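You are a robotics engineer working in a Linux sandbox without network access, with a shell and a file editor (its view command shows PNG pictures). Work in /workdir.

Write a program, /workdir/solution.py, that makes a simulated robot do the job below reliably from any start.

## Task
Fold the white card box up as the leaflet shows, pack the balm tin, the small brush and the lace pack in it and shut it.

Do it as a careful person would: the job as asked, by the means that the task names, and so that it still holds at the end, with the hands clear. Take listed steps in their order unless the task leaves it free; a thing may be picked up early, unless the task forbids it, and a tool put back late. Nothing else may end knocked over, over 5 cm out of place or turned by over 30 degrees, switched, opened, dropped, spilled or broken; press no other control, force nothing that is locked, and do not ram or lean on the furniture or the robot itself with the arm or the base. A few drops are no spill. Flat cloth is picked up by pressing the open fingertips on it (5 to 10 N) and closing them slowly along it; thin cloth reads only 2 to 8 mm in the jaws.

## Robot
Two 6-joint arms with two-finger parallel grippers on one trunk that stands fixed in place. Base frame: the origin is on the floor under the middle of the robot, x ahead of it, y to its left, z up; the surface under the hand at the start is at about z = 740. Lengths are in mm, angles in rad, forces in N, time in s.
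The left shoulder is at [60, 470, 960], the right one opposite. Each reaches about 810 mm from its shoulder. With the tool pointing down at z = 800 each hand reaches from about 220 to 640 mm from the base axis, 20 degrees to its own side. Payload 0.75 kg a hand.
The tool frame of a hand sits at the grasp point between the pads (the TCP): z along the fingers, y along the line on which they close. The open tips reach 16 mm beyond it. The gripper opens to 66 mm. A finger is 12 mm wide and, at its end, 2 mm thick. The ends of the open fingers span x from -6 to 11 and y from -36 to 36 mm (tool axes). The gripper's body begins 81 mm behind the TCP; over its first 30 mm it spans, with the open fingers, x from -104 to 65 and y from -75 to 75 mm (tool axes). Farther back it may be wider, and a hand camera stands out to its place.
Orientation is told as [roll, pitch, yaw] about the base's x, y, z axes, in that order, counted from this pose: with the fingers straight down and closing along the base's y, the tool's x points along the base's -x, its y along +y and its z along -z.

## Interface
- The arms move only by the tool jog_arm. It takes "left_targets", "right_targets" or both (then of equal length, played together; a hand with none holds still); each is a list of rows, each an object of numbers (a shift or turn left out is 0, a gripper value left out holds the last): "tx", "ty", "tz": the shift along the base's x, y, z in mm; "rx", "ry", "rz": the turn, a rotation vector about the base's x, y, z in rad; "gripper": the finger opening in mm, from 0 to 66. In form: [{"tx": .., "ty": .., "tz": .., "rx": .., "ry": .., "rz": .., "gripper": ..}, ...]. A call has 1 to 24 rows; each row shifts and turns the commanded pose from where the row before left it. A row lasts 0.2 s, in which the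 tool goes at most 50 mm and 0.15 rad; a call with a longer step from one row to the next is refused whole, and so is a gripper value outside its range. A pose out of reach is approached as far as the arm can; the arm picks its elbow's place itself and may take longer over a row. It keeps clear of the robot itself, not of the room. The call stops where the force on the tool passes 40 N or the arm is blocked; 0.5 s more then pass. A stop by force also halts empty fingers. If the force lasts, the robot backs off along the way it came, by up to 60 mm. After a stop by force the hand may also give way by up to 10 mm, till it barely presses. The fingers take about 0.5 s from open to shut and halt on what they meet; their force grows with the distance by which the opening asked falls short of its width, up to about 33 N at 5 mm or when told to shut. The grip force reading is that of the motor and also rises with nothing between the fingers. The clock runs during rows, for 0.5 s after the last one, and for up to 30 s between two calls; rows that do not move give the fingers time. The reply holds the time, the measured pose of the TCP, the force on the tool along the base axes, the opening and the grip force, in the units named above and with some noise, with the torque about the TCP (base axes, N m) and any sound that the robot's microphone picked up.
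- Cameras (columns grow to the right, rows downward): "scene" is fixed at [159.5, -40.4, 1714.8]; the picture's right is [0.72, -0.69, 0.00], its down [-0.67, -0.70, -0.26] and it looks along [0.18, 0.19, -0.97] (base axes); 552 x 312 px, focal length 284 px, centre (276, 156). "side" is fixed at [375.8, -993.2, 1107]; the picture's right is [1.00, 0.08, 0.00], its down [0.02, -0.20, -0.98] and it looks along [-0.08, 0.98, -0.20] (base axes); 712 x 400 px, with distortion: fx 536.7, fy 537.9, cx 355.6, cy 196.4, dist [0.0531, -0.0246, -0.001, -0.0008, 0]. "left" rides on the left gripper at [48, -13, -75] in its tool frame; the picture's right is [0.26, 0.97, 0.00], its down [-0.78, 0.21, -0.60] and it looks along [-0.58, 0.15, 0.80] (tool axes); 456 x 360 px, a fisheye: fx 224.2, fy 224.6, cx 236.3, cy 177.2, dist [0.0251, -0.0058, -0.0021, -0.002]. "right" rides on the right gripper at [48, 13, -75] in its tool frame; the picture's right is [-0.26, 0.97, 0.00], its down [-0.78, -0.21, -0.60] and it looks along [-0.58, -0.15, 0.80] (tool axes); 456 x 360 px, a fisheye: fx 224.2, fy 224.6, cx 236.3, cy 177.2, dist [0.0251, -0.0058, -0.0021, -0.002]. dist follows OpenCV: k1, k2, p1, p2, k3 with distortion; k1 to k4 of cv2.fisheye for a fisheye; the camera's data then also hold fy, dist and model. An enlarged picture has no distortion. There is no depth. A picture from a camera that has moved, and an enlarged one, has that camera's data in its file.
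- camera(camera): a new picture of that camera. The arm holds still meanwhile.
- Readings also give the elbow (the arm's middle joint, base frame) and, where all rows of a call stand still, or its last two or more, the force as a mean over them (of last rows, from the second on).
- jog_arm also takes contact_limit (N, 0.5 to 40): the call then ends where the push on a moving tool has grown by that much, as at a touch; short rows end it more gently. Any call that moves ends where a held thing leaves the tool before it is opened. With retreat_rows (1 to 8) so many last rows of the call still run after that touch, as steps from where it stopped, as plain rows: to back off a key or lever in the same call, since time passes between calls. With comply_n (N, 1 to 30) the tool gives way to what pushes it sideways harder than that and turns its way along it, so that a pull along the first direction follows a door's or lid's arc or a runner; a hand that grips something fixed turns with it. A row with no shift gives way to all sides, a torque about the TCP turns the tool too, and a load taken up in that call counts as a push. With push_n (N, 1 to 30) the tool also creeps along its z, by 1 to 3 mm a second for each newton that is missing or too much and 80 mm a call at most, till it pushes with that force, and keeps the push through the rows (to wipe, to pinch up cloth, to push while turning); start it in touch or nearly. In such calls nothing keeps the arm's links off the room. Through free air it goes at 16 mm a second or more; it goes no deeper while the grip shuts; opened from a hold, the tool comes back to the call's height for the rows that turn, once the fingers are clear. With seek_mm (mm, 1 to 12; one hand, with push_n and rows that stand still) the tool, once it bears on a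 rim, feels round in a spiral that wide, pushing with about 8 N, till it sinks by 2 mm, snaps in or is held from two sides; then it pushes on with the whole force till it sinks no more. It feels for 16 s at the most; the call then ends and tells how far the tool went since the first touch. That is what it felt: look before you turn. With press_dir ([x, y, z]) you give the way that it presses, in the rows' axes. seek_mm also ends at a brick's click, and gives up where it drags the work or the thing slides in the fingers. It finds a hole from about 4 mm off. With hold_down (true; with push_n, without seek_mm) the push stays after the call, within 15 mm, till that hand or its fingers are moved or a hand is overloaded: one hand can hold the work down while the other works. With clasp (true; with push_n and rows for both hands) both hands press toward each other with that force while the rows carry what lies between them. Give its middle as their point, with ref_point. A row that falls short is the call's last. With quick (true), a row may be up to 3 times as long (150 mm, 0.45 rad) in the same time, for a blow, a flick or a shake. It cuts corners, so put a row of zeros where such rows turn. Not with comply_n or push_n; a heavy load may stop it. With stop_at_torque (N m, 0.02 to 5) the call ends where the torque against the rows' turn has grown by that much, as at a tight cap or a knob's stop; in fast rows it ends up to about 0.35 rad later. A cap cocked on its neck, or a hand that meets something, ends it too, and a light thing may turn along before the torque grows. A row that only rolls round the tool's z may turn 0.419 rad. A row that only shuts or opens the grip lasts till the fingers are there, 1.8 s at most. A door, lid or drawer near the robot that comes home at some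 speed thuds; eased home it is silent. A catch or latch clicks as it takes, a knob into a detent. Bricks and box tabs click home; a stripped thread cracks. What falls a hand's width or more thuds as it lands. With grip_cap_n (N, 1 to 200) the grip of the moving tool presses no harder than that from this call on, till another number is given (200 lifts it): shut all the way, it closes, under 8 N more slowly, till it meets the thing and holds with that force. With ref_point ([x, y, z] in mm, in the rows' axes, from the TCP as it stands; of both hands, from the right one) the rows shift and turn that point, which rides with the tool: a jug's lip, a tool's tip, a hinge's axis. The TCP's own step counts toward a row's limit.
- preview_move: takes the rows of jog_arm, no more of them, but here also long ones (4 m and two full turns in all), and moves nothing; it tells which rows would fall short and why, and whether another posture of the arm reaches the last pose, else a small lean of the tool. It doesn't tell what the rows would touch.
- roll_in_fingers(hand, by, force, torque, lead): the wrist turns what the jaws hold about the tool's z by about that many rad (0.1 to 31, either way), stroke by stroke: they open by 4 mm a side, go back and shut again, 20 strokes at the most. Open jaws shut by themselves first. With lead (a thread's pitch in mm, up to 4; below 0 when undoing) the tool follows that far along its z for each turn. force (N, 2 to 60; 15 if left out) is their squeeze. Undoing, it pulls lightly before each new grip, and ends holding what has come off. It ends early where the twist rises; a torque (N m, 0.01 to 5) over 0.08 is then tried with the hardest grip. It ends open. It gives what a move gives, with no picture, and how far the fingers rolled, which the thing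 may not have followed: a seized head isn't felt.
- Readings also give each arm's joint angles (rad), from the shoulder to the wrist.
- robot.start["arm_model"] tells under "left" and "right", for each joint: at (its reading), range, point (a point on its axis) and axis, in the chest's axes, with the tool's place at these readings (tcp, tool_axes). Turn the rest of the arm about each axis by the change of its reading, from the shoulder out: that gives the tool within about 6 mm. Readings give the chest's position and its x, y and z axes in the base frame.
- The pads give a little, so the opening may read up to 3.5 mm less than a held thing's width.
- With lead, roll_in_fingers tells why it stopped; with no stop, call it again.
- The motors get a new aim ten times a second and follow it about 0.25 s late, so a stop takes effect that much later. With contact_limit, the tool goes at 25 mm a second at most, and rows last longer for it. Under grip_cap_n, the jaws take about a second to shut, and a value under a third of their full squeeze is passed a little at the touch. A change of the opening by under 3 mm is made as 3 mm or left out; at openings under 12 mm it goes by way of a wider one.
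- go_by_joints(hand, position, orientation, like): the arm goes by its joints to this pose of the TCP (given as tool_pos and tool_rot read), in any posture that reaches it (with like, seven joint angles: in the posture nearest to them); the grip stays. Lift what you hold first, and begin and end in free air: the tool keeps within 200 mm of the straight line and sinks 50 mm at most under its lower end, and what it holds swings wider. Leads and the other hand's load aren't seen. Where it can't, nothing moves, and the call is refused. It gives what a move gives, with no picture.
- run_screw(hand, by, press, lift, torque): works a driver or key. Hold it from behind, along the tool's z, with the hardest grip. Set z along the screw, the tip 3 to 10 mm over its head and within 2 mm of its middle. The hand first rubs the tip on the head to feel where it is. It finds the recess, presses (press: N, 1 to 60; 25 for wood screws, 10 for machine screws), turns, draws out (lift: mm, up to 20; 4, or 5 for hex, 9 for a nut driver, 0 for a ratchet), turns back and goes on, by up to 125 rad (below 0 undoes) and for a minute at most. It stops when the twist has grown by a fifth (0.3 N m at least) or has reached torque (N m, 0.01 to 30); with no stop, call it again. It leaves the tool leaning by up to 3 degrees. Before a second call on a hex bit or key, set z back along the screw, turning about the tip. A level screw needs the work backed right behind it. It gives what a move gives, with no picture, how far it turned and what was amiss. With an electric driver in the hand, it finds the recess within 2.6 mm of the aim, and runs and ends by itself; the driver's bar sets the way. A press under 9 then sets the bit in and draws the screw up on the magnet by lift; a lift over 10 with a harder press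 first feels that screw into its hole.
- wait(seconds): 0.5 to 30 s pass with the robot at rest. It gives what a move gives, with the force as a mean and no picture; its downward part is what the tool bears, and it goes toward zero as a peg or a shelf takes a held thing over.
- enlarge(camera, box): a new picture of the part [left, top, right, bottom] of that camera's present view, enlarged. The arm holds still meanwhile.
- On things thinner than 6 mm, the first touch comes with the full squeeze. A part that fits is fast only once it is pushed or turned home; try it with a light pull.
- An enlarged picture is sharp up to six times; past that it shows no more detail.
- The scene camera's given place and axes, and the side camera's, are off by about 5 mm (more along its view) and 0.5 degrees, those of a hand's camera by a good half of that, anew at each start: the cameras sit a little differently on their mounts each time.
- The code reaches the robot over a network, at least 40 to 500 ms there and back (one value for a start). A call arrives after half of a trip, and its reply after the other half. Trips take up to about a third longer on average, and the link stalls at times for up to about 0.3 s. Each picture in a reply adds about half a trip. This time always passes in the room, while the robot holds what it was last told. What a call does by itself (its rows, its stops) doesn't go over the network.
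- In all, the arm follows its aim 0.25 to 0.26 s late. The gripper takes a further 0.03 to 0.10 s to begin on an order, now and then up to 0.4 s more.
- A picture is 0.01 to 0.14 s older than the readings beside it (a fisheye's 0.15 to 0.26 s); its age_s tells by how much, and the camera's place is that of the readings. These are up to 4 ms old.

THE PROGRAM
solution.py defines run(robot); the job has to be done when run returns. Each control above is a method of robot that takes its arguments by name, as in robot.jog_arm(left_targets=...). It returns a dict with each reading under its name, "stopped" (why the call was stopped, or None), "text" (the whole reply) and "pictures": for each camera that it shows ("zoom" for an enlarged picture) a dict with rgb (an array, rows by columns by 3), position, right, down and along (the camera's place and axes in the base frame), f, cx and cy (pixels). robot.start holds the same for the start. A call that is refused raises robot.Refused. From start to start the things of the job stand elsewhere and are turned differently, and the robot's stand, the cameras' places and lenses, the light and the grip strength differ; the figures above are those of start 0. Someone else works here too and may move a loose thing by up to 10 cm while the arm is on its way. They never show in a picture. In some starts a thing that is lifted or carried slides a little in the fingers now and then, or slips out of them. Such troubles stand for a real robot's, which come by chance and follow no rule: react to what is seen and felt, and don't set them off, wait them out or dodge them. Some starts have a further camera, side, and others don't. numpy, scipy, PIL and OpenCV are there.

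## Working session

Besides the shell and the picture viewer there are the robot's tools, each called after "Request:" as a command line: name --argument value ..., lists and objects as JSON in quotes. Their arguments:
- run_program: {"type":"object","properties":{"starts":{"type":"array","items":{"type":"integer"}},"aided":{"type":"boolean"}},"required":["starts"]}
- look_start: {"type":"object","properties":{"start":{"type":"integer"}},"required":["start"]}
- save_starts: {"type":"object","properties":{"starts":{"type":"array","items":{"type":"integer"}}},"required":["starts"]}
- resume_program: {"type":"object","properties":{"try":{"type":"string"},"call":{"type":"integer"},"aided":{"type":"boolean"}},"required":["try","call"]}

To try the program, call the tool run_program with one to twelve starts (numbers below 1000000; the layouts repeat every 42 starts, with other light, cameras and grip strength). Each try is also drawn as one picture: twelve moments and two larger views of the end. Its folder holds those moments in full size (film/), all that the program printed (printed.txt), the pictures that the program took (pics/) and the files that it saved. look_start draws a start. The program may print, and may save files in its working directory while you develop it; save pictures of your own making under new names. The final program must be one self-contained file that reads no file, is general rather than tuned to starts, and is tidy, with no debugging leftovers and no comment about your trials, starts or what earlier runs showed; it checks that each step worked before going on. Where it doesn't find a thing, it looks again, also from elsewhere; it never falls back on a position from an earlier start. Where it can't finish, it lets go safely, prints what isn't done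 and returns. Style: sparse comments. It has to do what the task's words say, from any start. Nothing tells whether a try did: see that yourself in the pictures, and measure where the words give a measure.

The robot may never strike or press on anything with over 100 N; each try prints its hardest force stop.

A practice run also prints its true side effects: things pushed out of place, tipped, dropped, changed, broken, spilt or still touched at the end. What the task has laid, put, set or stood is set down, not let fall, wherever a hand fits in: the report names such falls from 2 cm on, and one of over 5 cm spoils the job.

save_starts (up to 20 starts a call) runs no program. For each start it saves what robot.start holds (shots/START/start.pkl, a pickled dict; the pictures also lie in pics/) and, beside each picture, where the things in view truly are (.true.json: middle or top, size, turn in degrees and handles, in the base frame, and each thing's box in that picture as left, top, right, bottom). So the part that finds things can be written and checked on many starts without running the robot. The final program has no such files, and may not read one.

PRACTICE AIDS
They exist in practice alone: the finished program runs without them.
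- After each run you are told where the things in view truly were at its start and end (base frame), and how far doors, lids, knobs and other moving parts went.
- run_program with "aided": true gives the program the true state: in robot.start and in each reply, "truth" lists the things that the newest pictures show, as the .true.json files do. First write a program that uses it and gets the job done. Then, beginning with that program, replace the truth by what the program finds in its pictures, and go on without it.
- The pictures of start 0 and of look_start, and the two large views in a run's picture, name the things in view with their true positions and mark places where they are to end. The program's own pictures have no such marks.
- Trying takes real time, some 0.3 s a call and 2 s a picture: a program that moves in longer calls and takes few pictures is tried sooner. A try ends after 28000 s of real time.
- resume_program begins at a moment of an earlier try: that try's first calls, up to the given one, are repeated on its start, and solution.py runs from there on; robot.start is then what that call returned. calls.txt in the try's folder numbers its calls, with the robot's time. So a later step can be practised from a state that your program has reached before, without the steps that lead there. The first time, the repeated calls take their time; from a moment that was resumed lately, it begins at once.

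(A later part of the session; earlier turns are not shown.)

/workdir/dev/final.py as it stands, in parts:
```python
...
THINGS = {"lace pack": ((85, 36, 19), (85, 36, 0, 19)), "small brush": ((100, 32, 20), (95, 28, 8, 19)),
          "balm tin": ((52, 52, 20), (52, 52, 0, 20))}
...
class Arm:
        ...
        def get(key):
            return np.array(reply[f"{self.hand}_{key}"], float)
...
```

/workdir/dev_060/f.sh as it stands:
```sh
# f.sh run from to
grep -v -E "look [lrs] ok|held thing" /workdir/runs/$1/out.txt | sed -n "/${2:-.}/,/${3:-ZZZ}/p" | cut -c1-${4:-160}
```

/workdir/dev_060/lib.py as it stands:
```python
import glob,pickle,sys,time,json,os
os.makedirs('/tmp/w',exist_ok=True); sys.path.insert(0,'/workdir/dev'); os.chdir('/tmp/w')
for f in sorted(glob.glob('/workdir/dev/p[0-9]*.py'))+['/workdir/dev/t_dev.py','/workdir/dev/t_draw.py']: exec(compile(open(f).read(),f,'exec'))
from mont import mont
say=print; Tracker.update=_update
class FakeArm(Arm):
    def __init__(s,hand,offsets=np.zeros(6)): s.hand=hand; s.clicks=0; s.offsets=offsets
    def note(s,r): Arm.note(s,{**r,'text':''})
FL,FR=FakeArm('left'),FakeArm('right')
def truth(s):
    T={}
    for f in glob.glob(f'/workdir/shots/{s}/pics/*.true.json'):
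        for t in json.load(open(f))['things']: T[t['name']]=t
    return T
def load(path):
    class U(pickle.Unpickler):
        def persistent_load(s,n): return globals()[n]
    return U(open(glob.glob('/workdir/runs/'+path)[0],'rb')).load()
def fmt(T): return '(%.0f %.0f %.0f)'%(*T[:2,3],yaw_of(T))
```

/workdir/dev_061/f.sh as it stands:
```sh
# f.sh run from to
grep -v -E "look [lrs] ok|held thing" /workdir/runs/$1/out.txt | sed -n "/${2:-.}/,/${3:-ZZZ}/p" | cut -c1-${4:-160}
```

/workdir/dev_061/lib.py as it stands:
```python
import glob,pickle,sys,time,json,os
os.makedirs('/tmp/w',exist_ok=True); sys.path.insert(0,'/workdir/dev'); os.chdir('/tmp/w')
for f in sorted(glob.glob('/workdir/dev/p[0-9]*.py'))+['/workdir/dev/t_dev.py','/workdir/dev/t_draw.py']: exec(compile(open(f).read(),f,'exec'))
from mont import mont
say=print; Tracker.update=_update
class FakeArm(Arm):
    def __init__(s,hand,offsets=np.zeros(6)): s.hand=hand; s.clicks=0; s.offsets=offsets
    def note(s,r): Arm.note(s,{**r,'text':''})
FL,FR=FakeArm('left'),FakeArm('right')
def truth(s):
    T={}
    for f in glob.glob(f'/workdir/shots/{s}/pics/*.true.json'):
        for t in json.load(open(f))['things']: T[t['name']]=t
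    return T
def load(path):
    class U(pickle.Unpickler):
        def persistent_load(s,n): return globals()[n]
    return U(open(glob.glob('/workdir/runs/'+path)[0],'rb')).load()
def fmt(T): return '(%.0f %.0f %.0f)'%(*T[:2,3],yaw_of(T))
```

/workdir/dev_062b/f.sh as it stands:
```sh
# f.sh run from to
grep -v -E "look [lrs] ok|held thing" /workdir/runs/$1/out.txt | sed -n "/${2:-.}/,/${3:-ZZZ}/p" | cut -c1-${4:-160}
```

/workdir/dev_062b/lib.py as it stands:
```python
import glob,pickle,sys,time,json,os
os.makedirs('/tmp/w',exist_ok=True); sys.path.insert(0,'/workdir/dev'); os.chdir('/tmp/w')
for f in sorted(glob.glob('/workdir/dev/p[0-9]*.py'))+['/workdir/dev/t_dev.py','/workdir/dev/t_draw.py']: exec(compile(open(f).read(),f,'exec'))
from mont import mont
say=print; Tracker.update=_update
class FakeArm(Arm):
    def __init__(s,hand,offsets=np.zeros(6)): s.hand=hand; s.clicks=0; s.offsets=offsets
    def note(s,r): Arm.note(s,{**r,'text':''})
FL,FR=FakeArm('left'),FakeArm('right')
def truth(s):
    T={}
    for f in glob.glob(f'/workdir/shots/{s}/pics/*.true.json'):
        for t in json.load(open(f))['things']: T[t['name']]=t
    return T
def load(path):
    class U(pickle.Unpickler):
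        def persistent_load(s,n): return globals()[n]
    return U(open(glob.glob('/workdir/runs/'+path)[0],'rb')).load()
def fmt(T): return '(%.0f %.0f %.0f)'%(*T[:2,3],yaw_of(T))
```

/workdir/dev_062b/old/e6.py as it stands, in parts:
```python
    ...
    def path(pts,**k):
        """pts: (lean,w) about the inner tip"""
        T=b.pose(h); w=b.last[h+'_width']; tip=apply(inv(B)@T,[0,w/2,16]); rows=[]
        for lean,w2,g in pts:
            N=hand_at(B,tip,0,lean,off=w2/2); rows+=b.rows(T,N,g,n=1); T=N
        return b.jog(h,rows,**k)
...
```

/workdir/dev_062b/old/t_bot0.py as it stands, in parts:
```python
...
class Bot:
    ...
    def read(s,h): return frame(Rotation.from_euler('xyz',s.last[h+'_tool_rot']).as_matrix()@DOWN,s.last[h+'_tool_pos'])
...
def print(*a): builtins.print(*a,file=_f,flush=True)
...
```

Request:
run_program --starts '[43,44,45,47,48,53,58,62,64,77,81,78]' --aided true

```text
start 43: the program ran to its end; ended at 2771 s after 1920 calls; force stops 5, the hardest at 40 N; side effects: none; picture: runs/065_start43/film.png
truly, at the start (base frame, mm): white card box middle [421.0, 274.0, 741.0], turned -14.0 degrees; balm tin middle [288.0, 50.0, 750.0], turned -9.0 degrees; white card box inside top [421.0, 276.0, 743.0], turned -14.0 degrees; small brush middle [399.0, 11.0, 750.0], turned 126.0 degrees; lace pack middle [598.0, 92.0, 749.0], turned -6.0 degrees; white card box inner wall middle [384.0, 127.0, 741.0], turned to 0.0 degrees (shut 90.0, open 0.0); blue cream dauber middle [320.0, -185.0, 769.0], turned -90.0 degrees; white card box wall top middle [391.0, 154.0, 741.0], turned to -0.0 degrees (shut 90.0, open 0.0); white card box left back ear middle [331.0, 395.0, 741.0], turned to 0.0 degrees (shut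 90.0, open 0.0); black cream dauber middle [395.0, -185.0, 769.0], turned -90.0 degrees; white card box left lid wing middle [364.0, 484.0, 741.0], turned to 0.0 degrees (shut 90.0, open 0.0); white card box left front ear middle [285.0, 208.0, 741.0], turned to -0.0 degrees (shut 90.0, open 0.0); white card box front wall middle [397.0, 181.0, 741.0], turned to -0.0 degrees (shut 90.0, open 0.0); white card box back wall middle [444.0, 368.0, 741.0], turned to -0.0 degrees (shut 90.0, open 0.0); white card box lid middle [466.0, 456.0, 741.0], turned to 0.0 degrees (shut 90.0, open 0.0); white card box left side middle [308.0, 302.0, 741.0], turned to 0.0 degrees (shut 90.0, open 0.0)
truly, at the end (base frame, mm): white card box middle [349.0, 16.0, 741.0], turned -1.0 degrees; balm tin middle [396.0, 32.0, 753.0], turned -108.0 degrees; white card box inside top [349.0, 17.0, 743.0], turned -1.0 degrees; small brush middle [323.0, -4.0, 753.0], turned 1.0 degrees; lace pack middle [320.0, 46.0, 752.0], turned 180.0 degrees; brown cream jar middle [320.0, -255.0, 760.0], turned -90.0 degrees; white cream jar middle [395.0, -255.0, 760.0], turned -90.0 degrees
truly, parts that move: white card box inner wall turns from 90 (shut) to 0 (open) degrees: 0 at the start, -3.9 to 123.4 on the way, 102.1 at the end; white card box wall top turns from 90 (shut) to 0 (open) degrees: -0 at the start, -2.3 to 80.9 on the way, 76.8 at the end; white card box left back ear turns from 90 (shut) to 0 (open) degrees: 0 at the start, -12.5 to 167.6 on the way, 89.4 at the end; white card box left lid wing turns from 90 (shut) to 0 (open) degrees: 0 at the start, 0 to 171.9 on the way, 95 at the end; white card box left front ear turns from 90 (shut) to 0 (open) degrees: -0 at the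 start, -12.6 to 167.6 on the way, 89.6 at the end; white card box front wall turns from 90 (shut) to 0 (open) degrees: -0 at the start, -0.4 to 91 on the way, 89.6 at the end; white card box back wall turns from 90 (shut) to 0 (open) degrees: -0 at the start, -1.1 to 90.5 on the way, 87.4 at the end; white card box lid turns from 90 (shut) to 0 (open) degrees: 0 at the start, -0.2 to 92.5 on the way, 92.5 at the end
The box is folded, packed and shut.

start 44: the program ran to its end; ended at 2303 s after 1978 calls; force stops 1, the hardest at 40 N; side effects: none; picture: runs/065_start44/film.png
truly, at the start (base frame, mm): white card box middle [346.0, 146.0, 741.0], turned -12.0 degrees; balm tin middle [515.0, -39.0, 750.0], turned 98.0 degrees; white card box inside top [346.0, 147.0, 743.0], turned -12.0 degrees; small brush middle [373.0, -131.0, 750.0], turned 59.0 degrees; lace pack middle [507.0, -147.0, 749.0], turned -116.0 degrees; white card box inner wall middle [313.0, -2.0, 741.0], turned to -0.0 degrees (shut 90.0, open 0.0); black cream dauber middle [345.0, -285.0, 769.0], turned -90.0 degrees; white card box wall top middle [319.0, 24.0, 741.0], turned to -0.0 degrees (shut 90.0, open 0.0); white card box front wall middle [325.0, 52.0, 741.0], turned to -0.0 degrees (shut 90.0, open 0.0); blue cream dauber middle [270.0, -285.0, 769.0], turned -90.0 degrees; white card box left side middle [233.0, 171.0, 741.0], turned to 0.0 degrees (shut 90.0, open 0.0); white cream dauber middle [420.0, -285.0, 769.0], turned -90.0 degrees; white card box back wall middle [367.0, 240.0, 741.0], turned to -0.0 degrees (shut 90.0, open 0.0); white card box right front ear middle [438.0, 25.0, 741.0], turned to -0.0 degrees (shut 90.0, open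 0.0); white card box left front ear middle [212.0, 76.0, 741.0], turned to -0.0 degrees (shut 90.0, open 0.0); white card box right side middle [459.0, 121.0, 741.0], turned to 0.0 degrees (shut 90.0, open 0.0)
truly, at the end (base frame, mm): white card box middle [314.0, 101.0, 741.0], turned 2.0 degrees; balm tin middle [359.0, 126.0, 753.0], turned 64.0 degrees; white card box inside top [314.0, 103.0, 743.0], turned 2.0 degrees; small brush middle [298.0, 81.0, 753.0], turned 5.0 degrees; lace pack middle [281.0, 127.0, 752.0], turned 3.0 degrees; brown cream jar middle [270.0, -355.0, 760.0], turned -90.0 degrees; white cream jar middle [345.0, -355.0, 760.0], turned -90.0 degrees; blue cream dauber middle [270.0, -285.0, 769.0], turned -90.0 degrees; black cream jar middle [420.0, -355.0, 760.0], turned -90.0 degrees; black cream dauber middle [345.0, -285.0, 769.0], turned -90.0 degrees; white cream dauber middle [420.0, -285.0, 769.0], turned -90.0 degrees; blue cream jar middle [495.0, -355.0, 760.0], turned -90.0 degrees
truly, parts that move: white card box inner wall turns from 90 (shut) to 0 (open) degrees: -0 at the start, -0.1 to 124.3 on the way, 103.1 at the end; white card box wall top turns from 90 (shut) to 0 (open) degrees: -0 at the start, -2.3 to 83.1 on the way, 75.8 at the end; white card box front wall turns from 90 (shut) to 0 (open) degrees: -0 at the start, -0.2 to 90.6 on the way, 89.6 at the end; white card box left side turns from 90 (shut) to 0 (open) degrees: 0 at the start, 0 to 141.9 on the way, 89.4 at the end; white card box back wall turns from 90 (shut) to 0 (open) degrees: -0 at the start, -0.9 to 90.6 on the way, 87.5 at the end; white card box right front ear turns from 90 (shut) to 0 (open) degrees: -0 at the start, -6.1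 to 168.9 on the way, 89.6 at the end; white card box left front ear turns from 90 (shut) to 0 (open) degrees: -0 at the start, -16.1 to 165 on the way, 89.6 at the end; white card box right side turns from 90 (shut) to 0 (open) degrees: 0 at the start, 0 to 137.5 on the way, 89.8 at the end
The box is folded, packed and shut.

start 45: the program ran to its end; ended at 2761 s after 1963 calls; force stops 2, the hardest at 40 N; side effects: none; picture: runs/065_start45/film.png
truly, at the start (base frame, mm): white card box middle [316.0, 292.0, 741.0], turned 9.0 degrees; balm tin middle [581.0, 108.0, 750.0], turned 166.0 degrees; white card box inside top [316.0, 294.0, 743.0], turned 9.0 degrees; small brush middle [306.0, -40.0, 750.0], turned -138.0 degrees; lace pack middle [473.0, 85.0, 749.0], turned -113.0 degrees; white card box right back ear middle [416.0, 404.0, 741.0], turned to 0.0 degrees (shut 90.0, open 0.0); white card box right side middle [431.0, 310.0, 741.0], turned to 0.0 degrees (shut 90.0, open 0.0); white card box back wall middle [301.0, 387.0, 741.0], turned to -0.0 degrees (shut 90.0, open 0.0); white card box right lid wing middle [392.0, 496.0, 741.0], turned to 0.0 degrees (shut 90.0, open 0.0); white card box lid middle [288.0, 477.0, 741.0], turned to -0.0 degrees (shut 90.0, open 0.0); box leaflet middle [638.0, 381.0, 873.0], turned -93.0 degrees; white card box right front ear middle [446.0, 213.0, 741.0], turned to -0.0 degrees (shut 90.0, open 0.0); white card box front wall middle [331.0, 197.0, 741.0], turned to -0.0 degrees (shut 90.0, open 0.0); white card box lid flap middle [275.0, 563.0, 741.0], turned to 0.0 degrees (shut 90.0, open 0.0); white card box left back ear middle [187.0, 369.0, 741.0], turned to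 0.0 degrees (shut 90.0, open 0.0); white card box wall top middle [335.0, 169.0, 741.0], turned to -0.0 degrees (shut 90.0, open 0.0)
truly, at the end (base frame, mm): white card box middle [307.0, 11.0, 741.0], turned 1.0 degrees; white card box inside top [307.0, 12.0, 743.0], turned 1.0 degrees; small brush middle [283.0, -15.0, 753.0], turned 2.0 degrees; brown cream jar middle [270.0, -205.0, 760.0], turned -90.0 degrees
truly, parts that move: white card box right back ear turns from 90 (shut) to 0 (open) degrees: 0 at the start, -8.5 to 168.7 on the way, 89.6 at the end; white card box right side turns from 90 (shut) to 0 (open) degrees: 0 at the start, 0 to 138.7 on the way, 89.7 at the end; white card box back wall turns from 90 (shut) to 0 (open) degrees: -0 at the start, -1.4 to 90.5 on the way, 90 at the end; white card box right lid wing turns from 90 (shut) to 0 (open) degrees: 0 at the start, 0 to 166.2 on the way, 91.7 at the end; white card box lid turns from 90 (shut) to 0 (open) degrees: -0 at the start, -0.6 to 91.2 on the way, 91.2 at the end; white card box right front ear turns from 90 (shut) to 0 (open) degrees: -0 at the start, -8.6 to 168.3 on the way, 89.6 at the end; white card box front wall turns from 90 (shut) to 0 (open) degrees: -0 at the start, -0.2 to 90.7 on the way, 89.6 at the end; white card box lid flap turns from 90 (shut) to 0 (open) degrees: 0 at the start, 0 to 129.6 on the way, 89.1 at the end
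The box is folded, packed and shut.

start 47: the program ran to its end; ended at 2383 s after 1882 calls; force stops 7, the hardest at 50 N; side effects: none; picture: runs/065_start47/film.png
truly, at the start (base frame, mm): white card box middle [381.0, 269.0, 741.0], turned -22.0 degrees; balm tin middle [326.0, -22.0, 750.0], turned 98.0 degrees; white card box inside top [381.0, 271.0, 743.0], turned -22.0 degrees; small brush middle [461.0, -77.0, 750.0], turned -78.0 degrees; lace pack middle [554.0, -72.0, 749.0], turned 98.0 degrees; blue cream dauber middle [320.0, -185.0, 769.0], turned -90.0 degrees; white card box left side middle [273.0, 313.0, 741.0], turned to 0.0 degrees (shut 90.0, open 0.0); white card box left back ear middle [309.0, 401.0, 741.0], turned to 0.0 degrees (shut 90.0, open 0.0); white card box back wall middle [417.0, 358.0, 741.0], turned to -0.0 degrees (shut 90.0, open 0.0); black cream dauber middle [395.0, -185.0, 769.0], turned -90.0 degrees; white card box inner wall middle [324.0, 129.0, 741.0], turned to -0.0 degrees (shut 90.0, open 0.0); white card box front wall middle [345.0, 180.0, 741.0], turned to -0.0 degrees (shut 90.0, open 0.0); white card box left front ear middle [237.0, 222.0, 741.0], turned to -0.0 degrees (shut 90.0, open 0.0); white card box wall top middle [334.0, 154.0, 741.0], turned to -0.0 degrees (shut 90.0, open 0.0); brown cream jar middle [320.0, -255.0, 760.0], turned -90.0 degrees; white card box left lid wing middle [354.0, 485.0, 741.0], turned to 0.0 degrees (shut 90.0, open 0.0)
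truly, at the end (base frame, mm): white card box middle [305.0, 28.0, 741.0], turned 1.0 degrees; balm tin middle [350.0, 49.0, 753.0], turned 154.0 degrees; white card box inside top [305.0, 30.0, 743.0], turned 1.0 degrees; small brush middle [277.0, -6.0, 753.0], turned -179.0 degrees; lace pack middle [273.0, 50.0, 752.0], turned 180.0 degrees; brown cream jar middle [320.0, -255.0, 760.0], turned -90.0 degrees; white cream jar middle [395.0, -255.0, 760.0], turned -90.0 degrees
truly, parts that move: white card box left side turns from 90 (shut) to 0 (open) degrees: 0 at the start, 0 to 142.5 on the way, 89.5 at the end; white card box left back ear turns from 90 (shut) to 0 (open) degrees: 0 at the start, -17.4 to 166.3 on the way, 89.4 at the end; white card box back wall turns from 90 (shut) to 0 (open) degrees: -0 at the start, -1 to 90.6 on the way, 87.5 at the end; white card box inner wall turns from 90 (shut) to 0 (open) degrees: -0 at the start, -3.9 to 123 on the way, 106.2 at the end; white card box front wall turns from 90 (shut) to 0 (open) degrees: -0 at the start, -0.5 to 91.5 on the way, 89.7 at the end; white card box left front ear turns from 90 (shut) to 0 (open) degrees: -0 at the start, -17.4 to 167.1 on the way, 89.6 at the end; white card box wall top turns from 90 (shut) to 0 (open) degrees: -0 at the start, -2.5 to 79.9 on the way, 72.5 at the end; white card box left lid wing turns from 90 (shut) to 0 (open) degrees: 0 at the start, 0 to 172 on the way, 94.4 at the end
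The box is folded, packed and shut.

start 48: the program ran to its end; ended at 2787 s after 2477 calls; force stops 2, the hardest at 40 N; side effects: none; picture: runs/065_start48/film.png
truly, at the start (base frame, mm): white card box middle [459.0, 330.0, 741.0], turned 29.0 degrees; balm tin middle [435.0, -10.0, 750.0], turned 101.0 degrees; white card box inside top [458.0, 332.0, 743.0], turned 29.0 degrees; small brush middle [556.0, 62.0, 750.0], turned -171.0 degrees; lace pack middle [609.0, -91.0, 749.0], turned -70.0 degrees; white card box left side middle [357.0, 275.0, 741.0], turned to 0.0 degrees (shut 90.0, open 0.0); white card box back wall middle [412.0, 415.0, 741.0], turned to -0.0 degrees (shut 90.0, open 0.0); white card box front wall middle [505.0, 246.0, 741.0], turned to -0.0 degrees (shut 90.0, open 0.0); white card box left back ear middle [311.0, 359.0, 741.0], turned to 0.0 degrees (shut 90.0, open 0.0); white card box left front ear middle [404.0, 189.0, 741.0], turned to -0.0 degrees (shut 90.0, open 0.0); white card box wall top middle [518.0, 221.0, 741.0], turned to -0.0 degrees (shut 90.0, open 0.0); white card box right side middle [561.0, 386.0, 741.0], turned to 0.0 degrees (shut 90.0, open 0.0); white card box inner wall middle [531.0, 197.0, 741.0], turned to 0.0 degrees (shut 90.0, open 0.0); white card box right back ear middle [514.0, 470.0, 741.0], turned to 0.0 degrees (shut 90.0, open 0.0); white card box lid middle [369.0, 495.0, 741.0], turned to 0.0 degrees (shut 90.0, open 0.0); white card box right front ear middle [607.0, 301.0, 741.0], turned to -0.0 degrees (shut 90.0, open 0.0)
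truly, at the end (base frame, mm): white card box middle [367.0, 22.0, 741.0], turned -10.0 degrees; balm tin middle [416.0, 27.0, 753.0], turned 84.0 degrees; white card box inside top [367.0, 24.0, 743.0], turned -10.0 degrees; small brush middle [336.0, 4.0, 753.0], turned 172.0 degrees; lace pack middle [341.0, 50.0, 752.0], turned -8.0 degrees; brown cream jar middle [420.0, -255.0, 760.0], turned -90.0 degrees
truly, parts that move: white card box left side turns from 90 (shut) to 0 (open) degrees: 0 at the start, 0 to 142.8 on the way, 89.3 at the end; white card box back wall turns from 90 (shut) to 0 (open) degrees: -0 at the start, -1 to 90.5 on the way, 89.9 at the end; white card box front wall turns from 90 (shut) to 0 (open) degrees: -0 at the start, -0.4 to 90.6 on the way, 89.4 at the end; white card box left back ear turns from 90 (shut) to 0 (open) degrees: 0 at the start, -17.8 to 167.9 on the way, 89.6 at the end; white card box left front ear turns from 90 (shut) to 0 (open) degrees: -0 at the start, -17.9 to 167.9 on the way, 89.6 at the end; white card box wall top turns from 90 (shut) to 0 (open) degrees: -0 at the start, -2 to 91 on the way, 87 at the end; white card box right side turns from 90 (shut) to 0 (open) degrees: 0 at the start, 0 to 139.8 on the way, 89.3 at the end; white card box inner wall turns from 90 (shut) to 0 (open) degrees: 0 at the start, -2.6 to 122.9 on the way, 92.1 at the end
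The box is folded, packed and shut.

start 53: the program ran to its end; ended at 2292 s after 1744 calls; force stops 6, the hardest at 41 N; side effects: none; picture: runs/065_start53/film.png
truly, at the start (base frame, mm): white card box middle [395.0, 175.0, 741.0], turned 20.0 degrees; balm tin middle [304.0, -85.0, 750.0], turned 143.0 degrees; white card box inside top [395.0, 177.0, 743.0], turned 20.0 degrees; small brush middle [410.0, -126.0, 750.0], turned -70.0 degrees; lace pack middle [602.0, -130.0, 749.0], turned 176.0 degrees; white card box back wall middle [362.0, 266.0, 741.0], turned to -0.0 degrees (shut 90.0, open 0.0); white card box right back ear middle [472.0, 305.0, 741.0], turned to 0.0 degrees (shut 90.0, open 0.0); white card box right side middle [504.0, 215.0, 741.0], turned to 0.0 degrees (shut 90.0, open 0.0); white card box lid middle [331.0, 351.0, 741.0], turned to 0.0 degrees (shut 90.0, open 0.0); white card box front wall middle [428.0, 85.0, 741.0], turned to -0.0 degrees (shut 90.0, open 0.0); white card box right lid wing middle [430.0, 390.0, 741.0], turned to 0.0 degrees (shut 90.0, open 0.0); white card box left back ear middle [254.0, 226.0, 741.0], turned to 0.0 degrees (shut 90.0, open 0.0); white card box left side middle [286.0, 136.0, 741.0], turned to 0.0 degrees (shut 90.0, open 0.0); white card box right front ear middle [538.0, 123.0, 741.0], turned to -0.0 degrees (shut 90.0, open 0.0); white card box wall top middle [438.0, 59.0, 741.0], turned to -0.0 degrees (shut 90.0, open 0.0); box leaflet middle [677.0, 154.0, 873.0], turned -91.0 degrees
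truly, at the end (base frame, mm): white card box middle [372.0, -7.0, 741.0], turned -3.0 degrees; balm tin middle [423.0, 4.0, 753.0], turned -171.0 degrees; white card box inside top [372.0, -5.0, 743.0], turned -3.0 degrees; small brush middle [347.0, -38.0, 753.0], turned -176.0 degrees; lace pack middle [339.0, 12.0, 752.0], turned 179.0 degrees; brown cream jar middle [320.0, -355.0, 760.0], turned -90.0 degrees; white cream jar middle [395.0, -355.0, 760.0], turned -90.0 degrees; blue cream dauber middle [320.0, -285.0, 769.0], turned -90.0 degrees; black cream dauber middle [395.0, -285.0, 769.0], turned -90.0 degrees; black cream jar middle [470.0, -355.0, 760.0], turned -90.0 degrees; white cream dauber middle [470.0, -285.0, 769.0], turned -90.0 degrees
truly, parts that move: white card box back wall turns from 90 (shut) to 0 (open) degrees: -0 at the start, -0.9 to 90.5 on the way, 87.5 at the end; white card box right back ear turns from 90 (shut) to 0 (open) degrees: 0 at the start, -6.1 to 167.7 on the way, 89.4 at the end; white card box right side turns from 90 (shut) to 0 (open) degrees: 0 at the start, 0 to 137.5 on the way, 89.4 at the end; white card box lid turns from 90 (shut) to 0 (open) degrees: 0 at the start, -0.1 to 93.7 on the way, 93.7 at the end; white card box front wall turns from 90 (shut) to 0 (open) degrees: -0 at the start, -0.3 to 92.5 on the way, 89.4 at the end; white card box right lid wing turns from 90 (shut) to 0 (open) degrees: 0 at the start, 0 to 163.4 on the way, 90.1 at the end; white card box left back ear turns from 90 (shut) to 0 (open) degrees: 0 at the start, -11.5 to 167.1 on the way, 89.4 at the end; white card box left side turns from 90 (shut) to 0 (open) degrees: 0 at the start, 0 to 140.1 on the way, 89.4 at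 the end
The box is folded, packed and shut.

start 58: the program ran to its end; ended at 2679 s after 2001 calls; force stops 6, the hardest at 43 N; side effects: none; picture: runs/065_start58/film.png
truly, at the start (base frame, mm): white card box middle [516.0, 265.0, 741.0], turned 1.0 degrees; balm tin middle [385.0, 54.0, 750.0], turned -173.0 degrees; white card box inside top [516.0, 267.0, 743.0], turned 1.0 degrees; small brush middle [316.0, -48.0, 750.0], turned 57.0 degrees; lace pack middle [592.0, 28.0, 749.0], turned 28.0 degrees; white card box left back ear middle [399.0, 360.0, 741.0], turned to 0.0 degrees (shut 90.0, open 0.0); white card box left side middle [400.0, 264.0, 741.0], turned to 0.0 degrees (shut 90.0, open 0.0); white card box back wall middle [515.0, 362.0, 741.0], turned to -0.0 degrees (shut 90.0, open 0.0); white card box left lid wing middle [409.0, 455.0, 741.0], turned to 0.0 degrees (shut 90.0, open 0.0); blue cream dauber middle [370.0, -235.0, 769.0], turned -90.0 degrees; white card box lid middle [514.0, 453.0, 741.0], turned to -0.0 degrees (shut 90.0, open 0.0); black cream dauber middle [445.0, -235.0, 769.0], turned -90.0 degrees; white card box left front ear middle [401.0, 167.0, 741.0], turned to -0.0 degrees (shut 90.0, open 0.0); white card box front wall middle [517.0, 169.0, 741.0], turned to -0.0 degrees (shut 90.0, open 0.0); white card box right back ear middle [631.0, 362.0, 741.0], turned to 0.0 degrees (shut 90.0, open 0.0); white cream dauber middle [520.0, -235.0, 769.0], turned -90.0 degrees
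truly, at the end (base frame, mm): white card box middle [373.0, -28.0, 741.0], turned 1.0 degrees; balm tin middle [427.0, -8.0, 753.0], turned 179.0 degrees; white card box inside top [372.0, -26.0, 743.0], turned 1.0 degrees; small brush middle [347.0, -54.0, 753.0], turned -176.0 degrees; lace pack middle [341.0, -2.0, 752.0], turned 2.0 degrees; brown cream jar middle [370.0, -305.0, 760.0], turned -90.0 degrees; white cream jar middle [445.0, -305.0, 760.0], turned -90.0 degrees; blue cream dauber middle [370.0, -235.0, 769.0], turned -90.0 degrees
truly, parts that move: white card box left back ear turns from 90 (shut) to 0 (open) degrees: 0 at the start, -21.3 to 166.5 on the way, 89.4 at the end; white card box left side turns from 90 (shut) to 0 (open) degrees: 0 at the start, 0 to 144 on the way, 89.4 at the end; white card box back wall turns from 90 (shut) to 0 (open) degrees: -0 at the start, -0.9 to 90.5 on the way, 87.5 at the end; white card box left lid wing turns from 90 (shut) to 0 (open) degrees: 0 at the start, 0 to 172 on the way, 95.7 at the end; white card box lid turns from 90 (shut) to 0 (open) degrees: -0 at the start, -0.2 to 93.3 on the way, 93.3 at the end; white card box left front ear turns from 90 (shut) to 0 (open) degrees: -0 at the start, -21.3 to 166.4 on the way, 89.6 at the end; white card box front wall turns from 90 (shut) to 0 (open) degrees: -0 at the start, -0.4 to 92.7 on the way, 89.6 at the end; white card box right back ear turns from 90 (shut) to 0 (open) degrees: 0 at the start, -2.4 to 166.7 on the way, 89.7 at the end
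The box is folded, packed and shut.

start 62: the program ran to its end; ended at 2366 s after 2038 calls; force stops 4, the hardest at 40 N; side effects: none; picture: runs/065_start62/film.png
truly, at the start (base frame, mm): white card box middle [336.0, 253.0, 741.0], turned 26.0 degrees; balm tin middle [291.0, 11.0, 750.0], turned 161.0 degrees; white card box inside top [335.0, 254.0, 743.0], turned 26.0 degrees; small brush middle [323.0, -80.0, 750.0], turned -154.0 degrees; lace pack middle [455.0, 29.0, 749.0], turned -35.0 degrees; white card box right back ear middle [397.0, 390.0, 741.0], turned to 0.0 degrees (shut 90.0, open 0.0); white card box right lid wing middle [346.0, 470.0, 741.0], turned to 0.0 degrees (shut 90.0, open 0.0); white card box right side middle [440.0, 305.0, 741.0], turned to 0.0 degrees (shut 90.0, open 0.0); white card box back wall middle [293.0, 339.0, 741.0], turned to -0.0 degrees (shut 90.0, open 0.0); white card box lid middle [253.0, 421.0, 741.0], turned to 0.0 degrees (shut 90.0, open 0.0); white card box left front ear middle [276.0, 114.0, 741.0], turned to -0.0 degrees (shut 90.0, open 0.0); blue cream dauber middle [270.0, -185.0, 769.0], turned -90.0 degrees; black cream dauber middle [345.0, -185.0, 769.0], turned -90.0 degrees; white card box right front ear middle [483.0, 217.0, 741.0], turned to -0.0 degrees (shut 90.0, open 0.0); white card box lid flap middle [214.0, 498.0, 741.0], turned to 0.0 degrees (shut 90.0, open 0.0); box leaflet middle [662.0, 234.0, 873.0], turned -86.0 degrees
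truly, at the end (base frame, mm): white card box middle [347.0, 20.0, 741.0], turned -2.0 degrees; balm tin middle [396.0, 35.0, 753.0], turned 178.0 degrees; white card box inside top [347.0, 22.0, 743.0], turned -2.0 degrees; small brush middle [323.0, -2.0, 753.0], turned 178.0 degrees; lace pack middle [318.0, 47.0, 752.0], turned 178.0 degrees; brown cream jar middle [270.0, -255.0, 760.0], turned -90.0 degrees; white cream jar middle [345.0, -255.0, 760.0], turned -90.0 degrees; black cream jar middle [420.0, -255.0, 760.0], turned -90.0 degrees
truly, parts that move: white card box right back ear turns from 90 (shut) to 0 (open) degrees: 0 at the start, -9.7 to 166 on the way, 89.4 at the end; white card box right lid wing turns from 90 (shut) to 0 (open) degrees: 0 at the start, 0 to 168.8 on the way, 93.2 at the end; white card box right side turns from 90 (shut) to 0 (open) degrees: 0 at the start, 0 to 139.3 on the way, 89.3 at the end; white card box back wall turns from 90 (shut) to 0 (open) degrees: -0 at the start, -0.9 to 90.5 on the way, 87.4 at the end; white card box lid turns from 90 (shut) to 0 (open) degrees: 0 at the start, -0.2 to 92.4 on the way, 92.4 at the end; white card box left front ear turns from 90 (shut) to 0 (open) degrees: -0 at the start, -15.6 to 168.7 on the way, 89.6 at the end; white card box right front ear turns from 90 (shut) to 0 (open) degrees: -0 at the start, -9.7 to 169.6 on the way, 89.6 at the end; white card box lid flap turns from 90 (shut) to 0 (open) degrees: 0 at the start, 0 to 126.9 on the way, 87.2 at the end
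The box is folded, packed and shut.

start 64: the program ran to its end; ended at 2662 s after 2033 calls; force stops 4, the hardest at 40 N; side effects: none; picture: runs/065_start64/film.png
truly, at the start (base frame, mm): white card box middle [399.0, 228.0, 741.0], turned 27.0 degrees; balm tin middle [318.0, -14.0, 750.0], turned -147.0 degrees; white card box inside top [398.0, 230.0, 743.0], turned 27.0 degrees; small brush middle [603.0, -135.0, 750.0], turned -54.0 degrees; lace pack middle [491.0, -19.0, 749.0], turned 140.0 degrees; white card box back wall middle [354.0, 314.0, 741.0], turned to -0.0 degrees (shut 90.0, open 0.0); white card box right back ear middle [458.0, 366.0, 741.0], turned to 0.0 degrees (shut 90.0, open 0.0); white card box lid middle [313.0, 394.0, 741.0], turned to -0.0 degrees (shut 90.0, open 0.0); white card box right side middle [502.0, 281.0, 741.0], turned to 0.0 degrees (shut 90.0, open 0.0); white card box left back ear middle [252.0, 260.0, 741.0], turned to 0.0 degrees (shut 90.0, open 0.0); white card box left side middle [295.0, 175.0, 741.0], turned to 0.0 degrees (shut 90.0, open 0.0); white card box right lid wing middle [405.0, 446.0, 741.0], turned to 0.0 degrees (shut 90.0, open 0.0); white card box left front ear middle [340.0, 88.0, 741.0], turned to -0.0 degrees (shut 90.0, open 0.0); white card box front wall middle [443.0, 142.0, 741.0], turned to -0.0 degrees (shut 90.0, open 0.0); white card box left lid wing middle [217.0, 349.0, 741.0], turned to 0.0 degrees (shut 90.0, open 0.0); white card box wall top middle [456.0, 118.0, 741.0], turned to 0.0 degrees (shut 90.0, open 0.0)
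truly, at the end (base frame, mm): white card box middle [383.0, -13.0, 741.0], turned 0.0 degrees; balm tin middle [439.0, 5.0, 753.0], turned 23.0 degrees; white card box inside top [383.0, -11.0, 743.0], turned 0.0 degrees; small brush middle [356.0, -33.0, 753.0], turned -179.0 degrees; lace pack middle [354.0, 20.0, 752.0], turned 179.0 degrees; brown cream jar middle [370.0, -355.0, 760.0], turned -90.0 degrees; blue cream dauber middle [370.0, -285.0, 769.0], turned -90.0 degrees; white cream jar middle [445.0, -355.0, 760.0], turned -90.0 degrees; black cream dauber middle [445.0, -285.0, 769.0], turned -90.0 degrees
truly, parts that move: white card box back wall turns from 90 (shut) to 0 (open) degrees: -0 at the start, -1.1 to 90.6 on the way, 87.4 at the end; white card box right back ear turns from 90 (shut) to 0 (open) degrees: 0 at the start, -3.6 to 168.1 on the way, 89.4 at the end; white card box lid turns from 90 (shut) to 0 (open) degrees: -0 at the start, -0.5 to 92.9 on the way, 92.9 at the end; white card box right side turns from 90 (shut) to 0 (open) degrees: 0 at the start, 0 to 136.3 on the way, 89.4 at the end; white card box left back ear turns from 90 (shut) to 0 (open) degrees: 0 at the start, -9.2 to 169.5 on the way, 89.4 at the end; white card box left side turns from 90 (shut) to 0 (open) degrees: 0 at the start, 0 to 139.2 on the way, 89.4 at the end; white card box right lid wing turns from 90 (shut) to 0 (open) degrees: 0 at the start, 0 to 162 on the way, 88.7 at the end; white card box left front ear turns from 90 (shut) to 0 (open) degrees: -0 at the start, -9.2 to 169.3 on the way, 89.6 at the end
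The box is folded, packed and shut.

start 77: the program ran to its end; ended at 3032 s after 2018 calls; force stops 3, the hardest at 45 N; side effects: dauber brown was pushed out of place; picture: runs/065_start77/film.png
truly, at the start (base frame, mm): white card box middle [339.0, 240.0, 741.0], turned -21.0 degrees; balm tin middle [305.0, -4.0, 750.0], turned 5.0 degrees; white card box inside top [340.0, 242.0, 743.0], turned -21.0 degrees; small brush middle [554.0, 97.0, 750.0], turned -121.0 degrees; lace pack middle [372.0, -131.0, 749.0], turned -115.0 degrees; white card box back wall middle [374.0, 330.0, 741.0], turned to -0.0 degrees (shut 90.0, open 0.0); white card box left back ear middle [266.0, 372.0, 741.0], turned to 0.0 degrees (shut 90.0, open 0.0); white card box left side middle [231.0, 283.0, 741.0], turned to 0.0 degrees (shut 90.0, open 0.0); white card box lid middle [407.0, 415.0, 741.0], turned to -0.0 degrees (shut 90.0, open 0.0); white card box right back ear middle [482.0, 287.0, 741.0], turned to 0.0 degrees (shut 90.0, open 0.0); white card box right side middle [447.0, 198.0, 741.0], turned to 0.0 degrees (shut 90.0, open 0.0); white card box left lid wing middle [310.0, 456.0, 741.0], turned to 0.0 degrees (shut 90.0, open 0.0); white card box front wall middle [304.0, 151.0, 741.0], turned to -0.0 degrees (shut 90.0, open 0.0); white card box right lid wing middle [507.0, 379.0, 741.0], turned to 0.0 degrees (shut 90.0, open 0.0); white card box wall top middle [294.0, 125.0, 741.0], turned to -0.0 degrees (shut 90.0, open 0.0); white card box left front ear middle [196.0, 192.0, 741.0], turned to -0.0 degrees (shut 90.0, open 0.0)
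truly, at the end (base frame, mm): white card box middle [364.0, -28.0, 741.0], turned 11.0 degrees; balm tin middle [411.0, -7.0, 753.0], turned -111.0 degrees; white card box inside top [364.0, -26.0, 743.0], turned 11.0 degrees; small brush middle [344.0, -56.0, 753.0], turned 12.0 degrees; lace pack middle [328.0, -6.0, 752.0], turned 11.0 degrees; brown cream jar middle [270.0, -305.0, 760.0], turned -90.0 degrees; white cream jar middle [345.0, -305.0, 760.0], turned -90.0 degrees; black cream jar middle [420.0, -305.0, 760.0], turned -90.0 degrees; blue cream dauber middle [270.0, -235.0, 769.0], turned -90.0 degrees; black cream dauber middle [345.0, -235.0, 769.0], turned -90.0 degrees; white cream dauber middle [420.0, -235.0, 769.0], turned -90.0 degrees
truly, parts that move: white card box back wall turns from 90 (shut) to 0 (open) degrees: -0 at the start, -1 to 90.5 on the way, 87.9 at the end; white card box left back ear turns from 90 (shut) to 0 (open) degrees: 0 at the start, -19.6 to 164.6 on the way, 89.4 at the end; white card box left side turns from 90 (shut) to 0 (open) degrees: 0 at the start, 0 to 143.3 on the way, 89.3 at the end; white card box lid turns from 90 (shut) to 0 (open) degrees: -0 at the start, -0.4 to 93 on the way, 93 at the end; white card box right back ear turns from 90 (shut) to 0 (open) degrees: 0 at the start, -6.4 to 169.1 on the way, 90.5 at the end; white card box right side turns from 90 (shut) to 0 (open) degrees: 0 at the start, 0 to 137.8 on the way, 89.4 at the end; white card box left lid wing turns from 90 (shut) to 0 (open) degrees: 0 at the start, 0 to 168.4 on the way, 91.9 at the end; white card box front wall turns from 90 (shut) to 0 (open) degrees: -0 at the start, -0.3 to 91.9 on the way, 89.6 at the end
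The box is folded, packed and shut.

start 81: the program ran to its end; ended at 2445 s after 2140 calls; force stops 4, the hardest at 40 N; side effects: none; picture: runs/065_start81/film.png
truly, at the start (base frame, mm): white card box middle [460.0, 257.0, 741.0], turned 24.0 degrees; balm tin middle [326.0, 55.0, 750.0], turned 120.0 degrees; white card box inside top [459.0, 258.0, 743.0], turned 24.0 degrees; small brush middle [576.0, -1.0, 750.0], turned 38.0 degrees; lace pack middle [337.0, -70.0, 749.0], turned 5.0 degrees; white card box back wall middle [421.0, 344.0, 741.0], turned to -0.0 degrees (shut 90.0, open 0.0); white card box right back ear middle [527.0, 391.0, 741.0], turned to 0.0 degrees (shut 90.0, open 0.0); white card box right side middle [566.0, 304.0, 741.0], turned to 0.0 degrees (shut 90.0, open 0.0); white card box lid middle [383.0, 427.0, 741.0], turned to 0.0 degrees (shut 90.0, open 0.0); white card box left back ear middle [315.0, 296.0, 741.0], turned to 0.0 degrees (shut 90.0, open 0.0); white card box left side middle [354.0, 209.0, 741.0], turned to 0.0 degrees (shut 90.0, open 0.0); white card box front wall middle [499.0, 169.0, 741.0], turned to -0.0 degrees (shut 90.0, open 0.0); white card box right lid wing middle [478.0, 473.0, 741.0], turned to 0.0 degrees (shut 90.0, open 0.0); white card box left front ear middle [394.0, 120.0, 741.0], turned to -0.0 degrees (shut 90.0, open 0.0); white card box wall top middle [511.0, 143.0, 741.0], turned to -0.0 degrees (shut 90.0, open 0.0); white card box right front ear middle [606.0, 215.0, 741.0], turned to -0.0 degrees (shut 90.0, open 0.0)
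truly, at the end (base frame, mm): white card box middle [317.0, 70.0, 741.0], turned -1.0 degrees; balm tin middle [366.0, 89.0, 753.0], turned -176.0 degrees; white card box inside top [317.0, 71.0, 743.0], turned -1.0 degrees; small brush middle [293.0, 44.0, 753.0], turned 1.0 degrees; lace pack middle [285.0, 101.0, 752.0], turned -178.0 degrees; brown cream jar middle [370.0, -305.0, 760.0], turned -90.0 degrees; white cream jar middle [445.0, -305.0, 760.0], turned -90.0 degrees; blue cream dauber middle [370.0, -235.0, 769.0], turned -90.0 degrees
truly, parts that move: white card box back wall turns from 90 (shut) to 0 (open) degrees: -0 at the start, -1 to 90.5 on the way, 87.5 at the end; white card box right back ear turns from 90 (shut) to 0 (open) degrees: 0 at the start, -6.7 to 167.7 on the way, 89.4 at the end; white card box right side turns from 90 (shut) to 0 (open) degrees: 0 at the start, 0 to 137.8 on the way, 89.4 at the end; white card box lid turns from 90 (shut) to 0 (open) degrees: 0 at the start, -0.3 to 93.8 on the way, 93.8 at the end; white card box left back ear turns from 90 (shut) to 0 (open) degrees: 0 at the start, -10.2 to 172 on the way, 89.4 at the end; white card box left side turns from 90 (shut) to 0 (open) degrees: 0 at the start, 0 to 139.5 on the way, 89.6 at the end; white card box front wall turns from 90 (shut) to 0 (open) degrees: -0 at the start, -0.9 to 90.8 on the way, 89.4 at the end; white card box right lid wing turns from 90 (shut) to 0 (open) degrees: 0 at the start, 0 to 162.1 on the way, 88.2 at the end
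The box is folded, packed and shut.

start 78: the program ran to its end; ended at 2404 s after 1846 calls; force stops 4, the hardest at 40 N; side effects: none; picture: runs/065_start78/film.png
truly, at the start (base frame, mm): white card box middle [480.0, 229.0, 741.0], turned 8.0 degrees; balm tin middle [312.0, 34.0, 750.0], turned -117.0 degrees; white card box inside top [480.0, 231.0, 743.0], turned 8.0 degrees; small brush middle [377.0, -82.0, 750.0], turned 112.0 degrees; lace pack middle [483.0, -42.0, 749.0], turned -90.0 degrees; white card box left side middle [365.0, 213.0, 741.0], turned to 0.0 degrees (shut 90.0, open 0.0); white card box left front ear middle [379.0, 116.0, 741.0], turned to -0.0 degrees (shut 90.0, open 0.0); white card box left back ear middle [352.0, 307.0, 741.0], turned to 0.0 degrees (shut 90.0, open 0.0); blue cream dauber middle [370.0, -235.0, 769.0], turned -90.0 degrees; white card box front wall middle [494.0, 134.0, 741.0], turned to -0.0 degrees (shut 90.0, open 0.0); white card box wall top middle [498.0, 106.0, 741.0], turned to -0.0 degrees (shut 90.0, open 0.0); black cream dauber middle [445.0, -235.0, 769.0], turned -90.0 degrees; white card box back wall middle [466.0, 325.0, 741.0], turned to -0.0 degrees (shut 90.0, open 0.0); white card box inner wall middle [502.0, 79.0, 741.0], turned to 0.0 degrees (shut 90.0, open 0.0); white card box left lid wing middle [349.0, 403.0, 741.0], turned to 0.0 degrees (shut 90.0, open 0.0); brown cream jar middle [370.0, -305.0, 760.0], turned -90.0 degrees
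truly, at the end (base frame, mm): white card box middle [386.0, -13.0, 741.0], turned -11.0 degrees; balm tin middle [440.0, 1.0, 753.0], turned 162.0 degrees; white card box inside top [387.0, -11.0, 743.0], turned -11.0 degrees; small brush middle [360.0, -28.0, 753.0], turned -8.0 degrees; lace pack middle [363.0, 23.0, 752.0], turned -10.0 degrees; brown cream jar middle [370.0, -305.0, 760.0], turned -90.0 degrees; white cream jar middle [445.0, -305.0, 760.0], turned -90.0 degrees; blue cream dauber middle [370.0, -235.0, 769.0], turned -90.0 degrees
truly, parts that move: white card box left side turns from 90 (shut) to 0 (open) degrees: 0 at the start, 0 to 143.2 on the way, 89.6 at the end; white card box left front ear turns from 90 (shut) to 0 (open) degrees: -0 at the start, -19.3 to 164.6 on the way, 89.6 at the end; white card box left back ear turns from 90 (shut) to 0 (open) degrees: 0 at the start, -19.3 to 165.1 on the way, 89.4 at the end; white card box front wall turns from 90 (shut) to 0 (open) degrees: -0 at the start, -0.3 to 90.7 on the way, 89.6 at the end; white card box wall top turns from 90 (shut) to 0 (open) degrees: -0 at the start, -2.6 to 83.7 on the way, 75.2 at the end; white card box back wall turns from 90 (shut) to 0 (open) degrees: -0 at the start, -0.9 to 90.5 on the way, 87.5 at the end; white card box inner wall turns from 90 (shut) to 0 (open) degrees: 0 at the start, -0.1 to 124.7 on the way, 103.7 at the end; white card box left lid wing turns from 90 (shut) to 0 (open) degrees: 0 at the start, 0 to 171.9 on the way, 93.1 at the end
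The box is folded, packed and shut.
```

```bash
cd /workdir/dev; cat > d63.py <<'E'
exec(open('/workdir/dev/lib.py').read())
for d in sorted(glob.glob('/workdir/runs/'+sys.argv[1])):
    if not os.path.exists(d+'/log.pkl'): continue
    L=pickle.load(open(d+'/log.pkl','rb')); P={}; out=[]
    for i,(n,r) in enumerate(L):
        for t in r.get('truth') or []:
            nm=t['name']
            if nm in THINGS or nm.startswith('white card') or 'centre' not in t: continue
            c=np.array(t['centre'])
            if nm in P and np.linalg.norm(c-P[nm][1])>2.5: out.append(f"  #{P[nm][0]}-{i} {nm} {P[nm][1]} -> {c} tilt {t.get('tilt')}")
            P[nm]=(i,c)
    print(d[-11:],len(P),*out[:10],sep='\n' if out else ' ')
    if len(sys.argv)>2: print({k:v[1] for k,v in P.items()})
E
python3 d63.py '065_start77' 1; python3 d63.py '065_*'; sh f.sh 065_start77 . ZZZ 130 | grep -v -E "STOP|look" | head -70
```

```text
065_start77
9
  #165-546 box leaflet [646. 382. 873.] -> [651. 383. 873.] tilt 0
  #805-807 box leaflet [651. 383. 873.] -> [655. 383. 873.] tilt 0
  #1704-1705 brown cream dauber [ 495. -235.  769.] -> [ 478. -252.  769.] tilt 0
{'blue cream dauber': array([ 270., -235.,  769.]), 'black cream dauber': array([ 345., -235.,  769.]), 'white cream dauber': array([ 420., -235.,  769.]), 'brown cream jar': array([ 270., -305.,  760.]), 'white cream jar': array([ 345., -305.,  760.]), 'black cream jar': array([ 420., -305.,  760.]), 'box leaflet': array([655., 383., 873.]), 'brown cream dauber': array([ 478., -252.,  769.]), 'blue cream jar': array([ 495., -305.,  760.])}
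065_start43 9
065_start44 9
065_start45 9
065_start47
9
  #1721-1722 blue cream dauber [ 320. -185.  769.] -> [ 317. -191.  769.] tilt 0
065_start48 9
065_start53
9
  #52-325 box leaflet [677. 154. 873.] -> [683. 154. 873.] tilt 0
065_start58 9
065_start62 9
065_start64 9
065_start77
9
  #165-546 box leaflet [646. 382. 873.] -> [651. 383. 873.] tilt 0
  #805-807 box leaflet [651. 383. 873.] -> [655. 383. 873.] tilt 0
  #1704-1705 brown cream dauber [ 495. -235.  769.] -> [ 478. -252.  769.] tilt 0
065_start78 9
065_start81
9
  #219-685 box leaflet [739. 309. 873.] -> [749. 310. 873.] tilt 0
#40 closer small brush (554 98 58) (553 97 58)
MARK cal 54
#73 #97 bring r True dz -0
#57 #99 carry lace pack True (array([ 358., -318.,    8.]), 81, 0) |  | 339 240 741 -21 0
#121 #139 bring r True dz -1
#103 #141 carry balm tin True (array([ 353., -215.,    8.]), -87, 0) |  | 339 240 741 -21 0
#162 #176 bring l True dz 7
#144 #178 carry small brush True (array([  78., -265.,    8.]), 168, 0) |  | 339 240 741 -21 0
#196 #221 bring r True dz -0
#181 #223 carry small brush True (array([ 419., -385.,    8.]), -155, 0) |  | 339 240 741 -21 0
#261 #277 shift (350 180 -23) |  | 352 187 741 -20 0
#356 #372 shift (350 195 -26) | sideR=33 | 348 198 741 -23 0
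#430 #445 shift (365 150 0) | sideR=67 | 357 154 742 1 0
sideR #232 0 1 13 24 34 42 66 78 81 -> 81 #535 | sideR=82 | 350 154 741 1 0
MARK sideR 535
#535 #549 shift (395 210 9) |  | 393 215 741 9 0
sideL #555 -0 18 31 38 73 -> 84 #674 | sideL=84 fearL=-6 bearL=-6 | 432 214 742 11 0
MARK sideL 674
#695 #710 shift (395 210 9) | wingL=17 | 392 214 742 10 0
#813 #830 shift (395 210 9) | sideR=80 wingL=83 | 395 215 742 9 0
wingL #680 -0 18 36 40 77 84 -> 93 #857 | wingL=93 | 397 214 742 9 0
MARK wingL 857
wingR #861 -0 10 19 30 43 68 -> 96 #996 | wingR=95 | 351 196 742 19 0
MARK wingR 996
flap #1001 -0 -0 10 28 34 -> 61 #1097 | flap=61 | 390 132 742 20 0
MARK flap 1097
#1097 #1111 shift (365 150 -18) |  | 363 152 742 -18 0
inner #1116 0 10 18 24 31 38 -> 52 #1280 | inner=49 | 381 210 742 -16 0
MARK inner 1280
MARK bent 1283
#1286 #1302 shift (380 15 -9) |  | 379 21 742 -8 0
#1323 #1332 start fearR  | sideR=76 fearR=52 | 384 15 741 -8 0
#1337 #1347 sweep fearR  | sideR=79 fearR=90 | 385 14 741 -8 0
MARK fearR 1352
#1374 #1384 start fearL  | fearL=46 | 385 17 741 -8 0
#1390 #1400 sweep fearL  | sideL=77 fearL=90 | 386 16 741 -8 0
MARK fearL 1405
#1429 #1440 start bearL  | sideL=84 bearL=50 | 383 31 741 -8 0
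#1444 #1454 sweep bearL  | sideL=81 bearL=90 | 383 31 742 -8 0
MARK bearL 1459
#1481 #1489 start bearR  | sideR=74 bearR=52 | 384 41 741 -7 0
#1497 #1510 sweep bearR  | sideR=76 bearR=92 | 384 42 741 -7 0
MARK bearR 1515
MARK ears 1521
#1543 #1553 lift_wall   | front=42 inner=23 | 383 27 741 -6 0
#1559 #1566 raise_wall   | front=91 top=5 inner=47 fearL=92 | 383 27 741 -6 0
#1566 #1583 roll_over  True | top=56 inner=122 sideR=88 sideL=88 fearL=90 | 380 21 742 -6 0
#1614 TEXT ['heard: click, click']
#1583 #1622 lock  True | top=83 inner=98 | 375 22 742 -6 0
MARK front 1629
#1629 #1677 draw_up   | top=81 back=26 lid=11 flap=65 | 377 19 741 -6 0
MARK stood 1680
#1681 spot small s 40 q0.77 (579 -269 0) err -13 0
#1702 #1707 bring r False dz 71
#1683 #1708 carry small brush False (array([ 214., -225.,   26.]), 175, 20) |  | 377 19 741 -6 0
#1712 spot small s 40 q0.60 (558 -238 0) err -8 -11
#1714 spot small s 40 q0.60 (558 -239 -2) err -8 -12
#1721 spot small r 50 q0.57 (567 -231 166) err 1 -4
#1733 #1763 bring r True dz -8
#1716 #1765 carry small brush True (array([  19., -151.,    8.]), -172, 0) |  | 377 19 741 -6 0
#1787 #1810 bring r True dz 0
#1772 #1812 carry small brush True (array([-28., -22.,  12.]), 1, 0) |  | 377 17 741 -6 0
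#1838 #1864 bring r True dz 1
#1819 #1866 carry lace pack True (array([-32.,  26.,  10.]), 0, 0) | bearL=82 | 377 16 741 -6 0
#1873 #1887 shift (365 -30 9) | sideL=89 | 366 -23 741 11 0
#1905 #1932 bring r True dz 1
#1887 #1934 carry balm tin True (array([49., 11., 12.]), -122, 0) |  | 363 -25 741 11 0
MARK packed 1940
#1959 #1969 roll_off_wall  True | top=77 inner=102 back=90 lid=26 bearL=90 | 365 -24 741 12 0
#1940 #1977 raise_lid  True | lid=53 flap=62 | 365 -24 741 12 0
```

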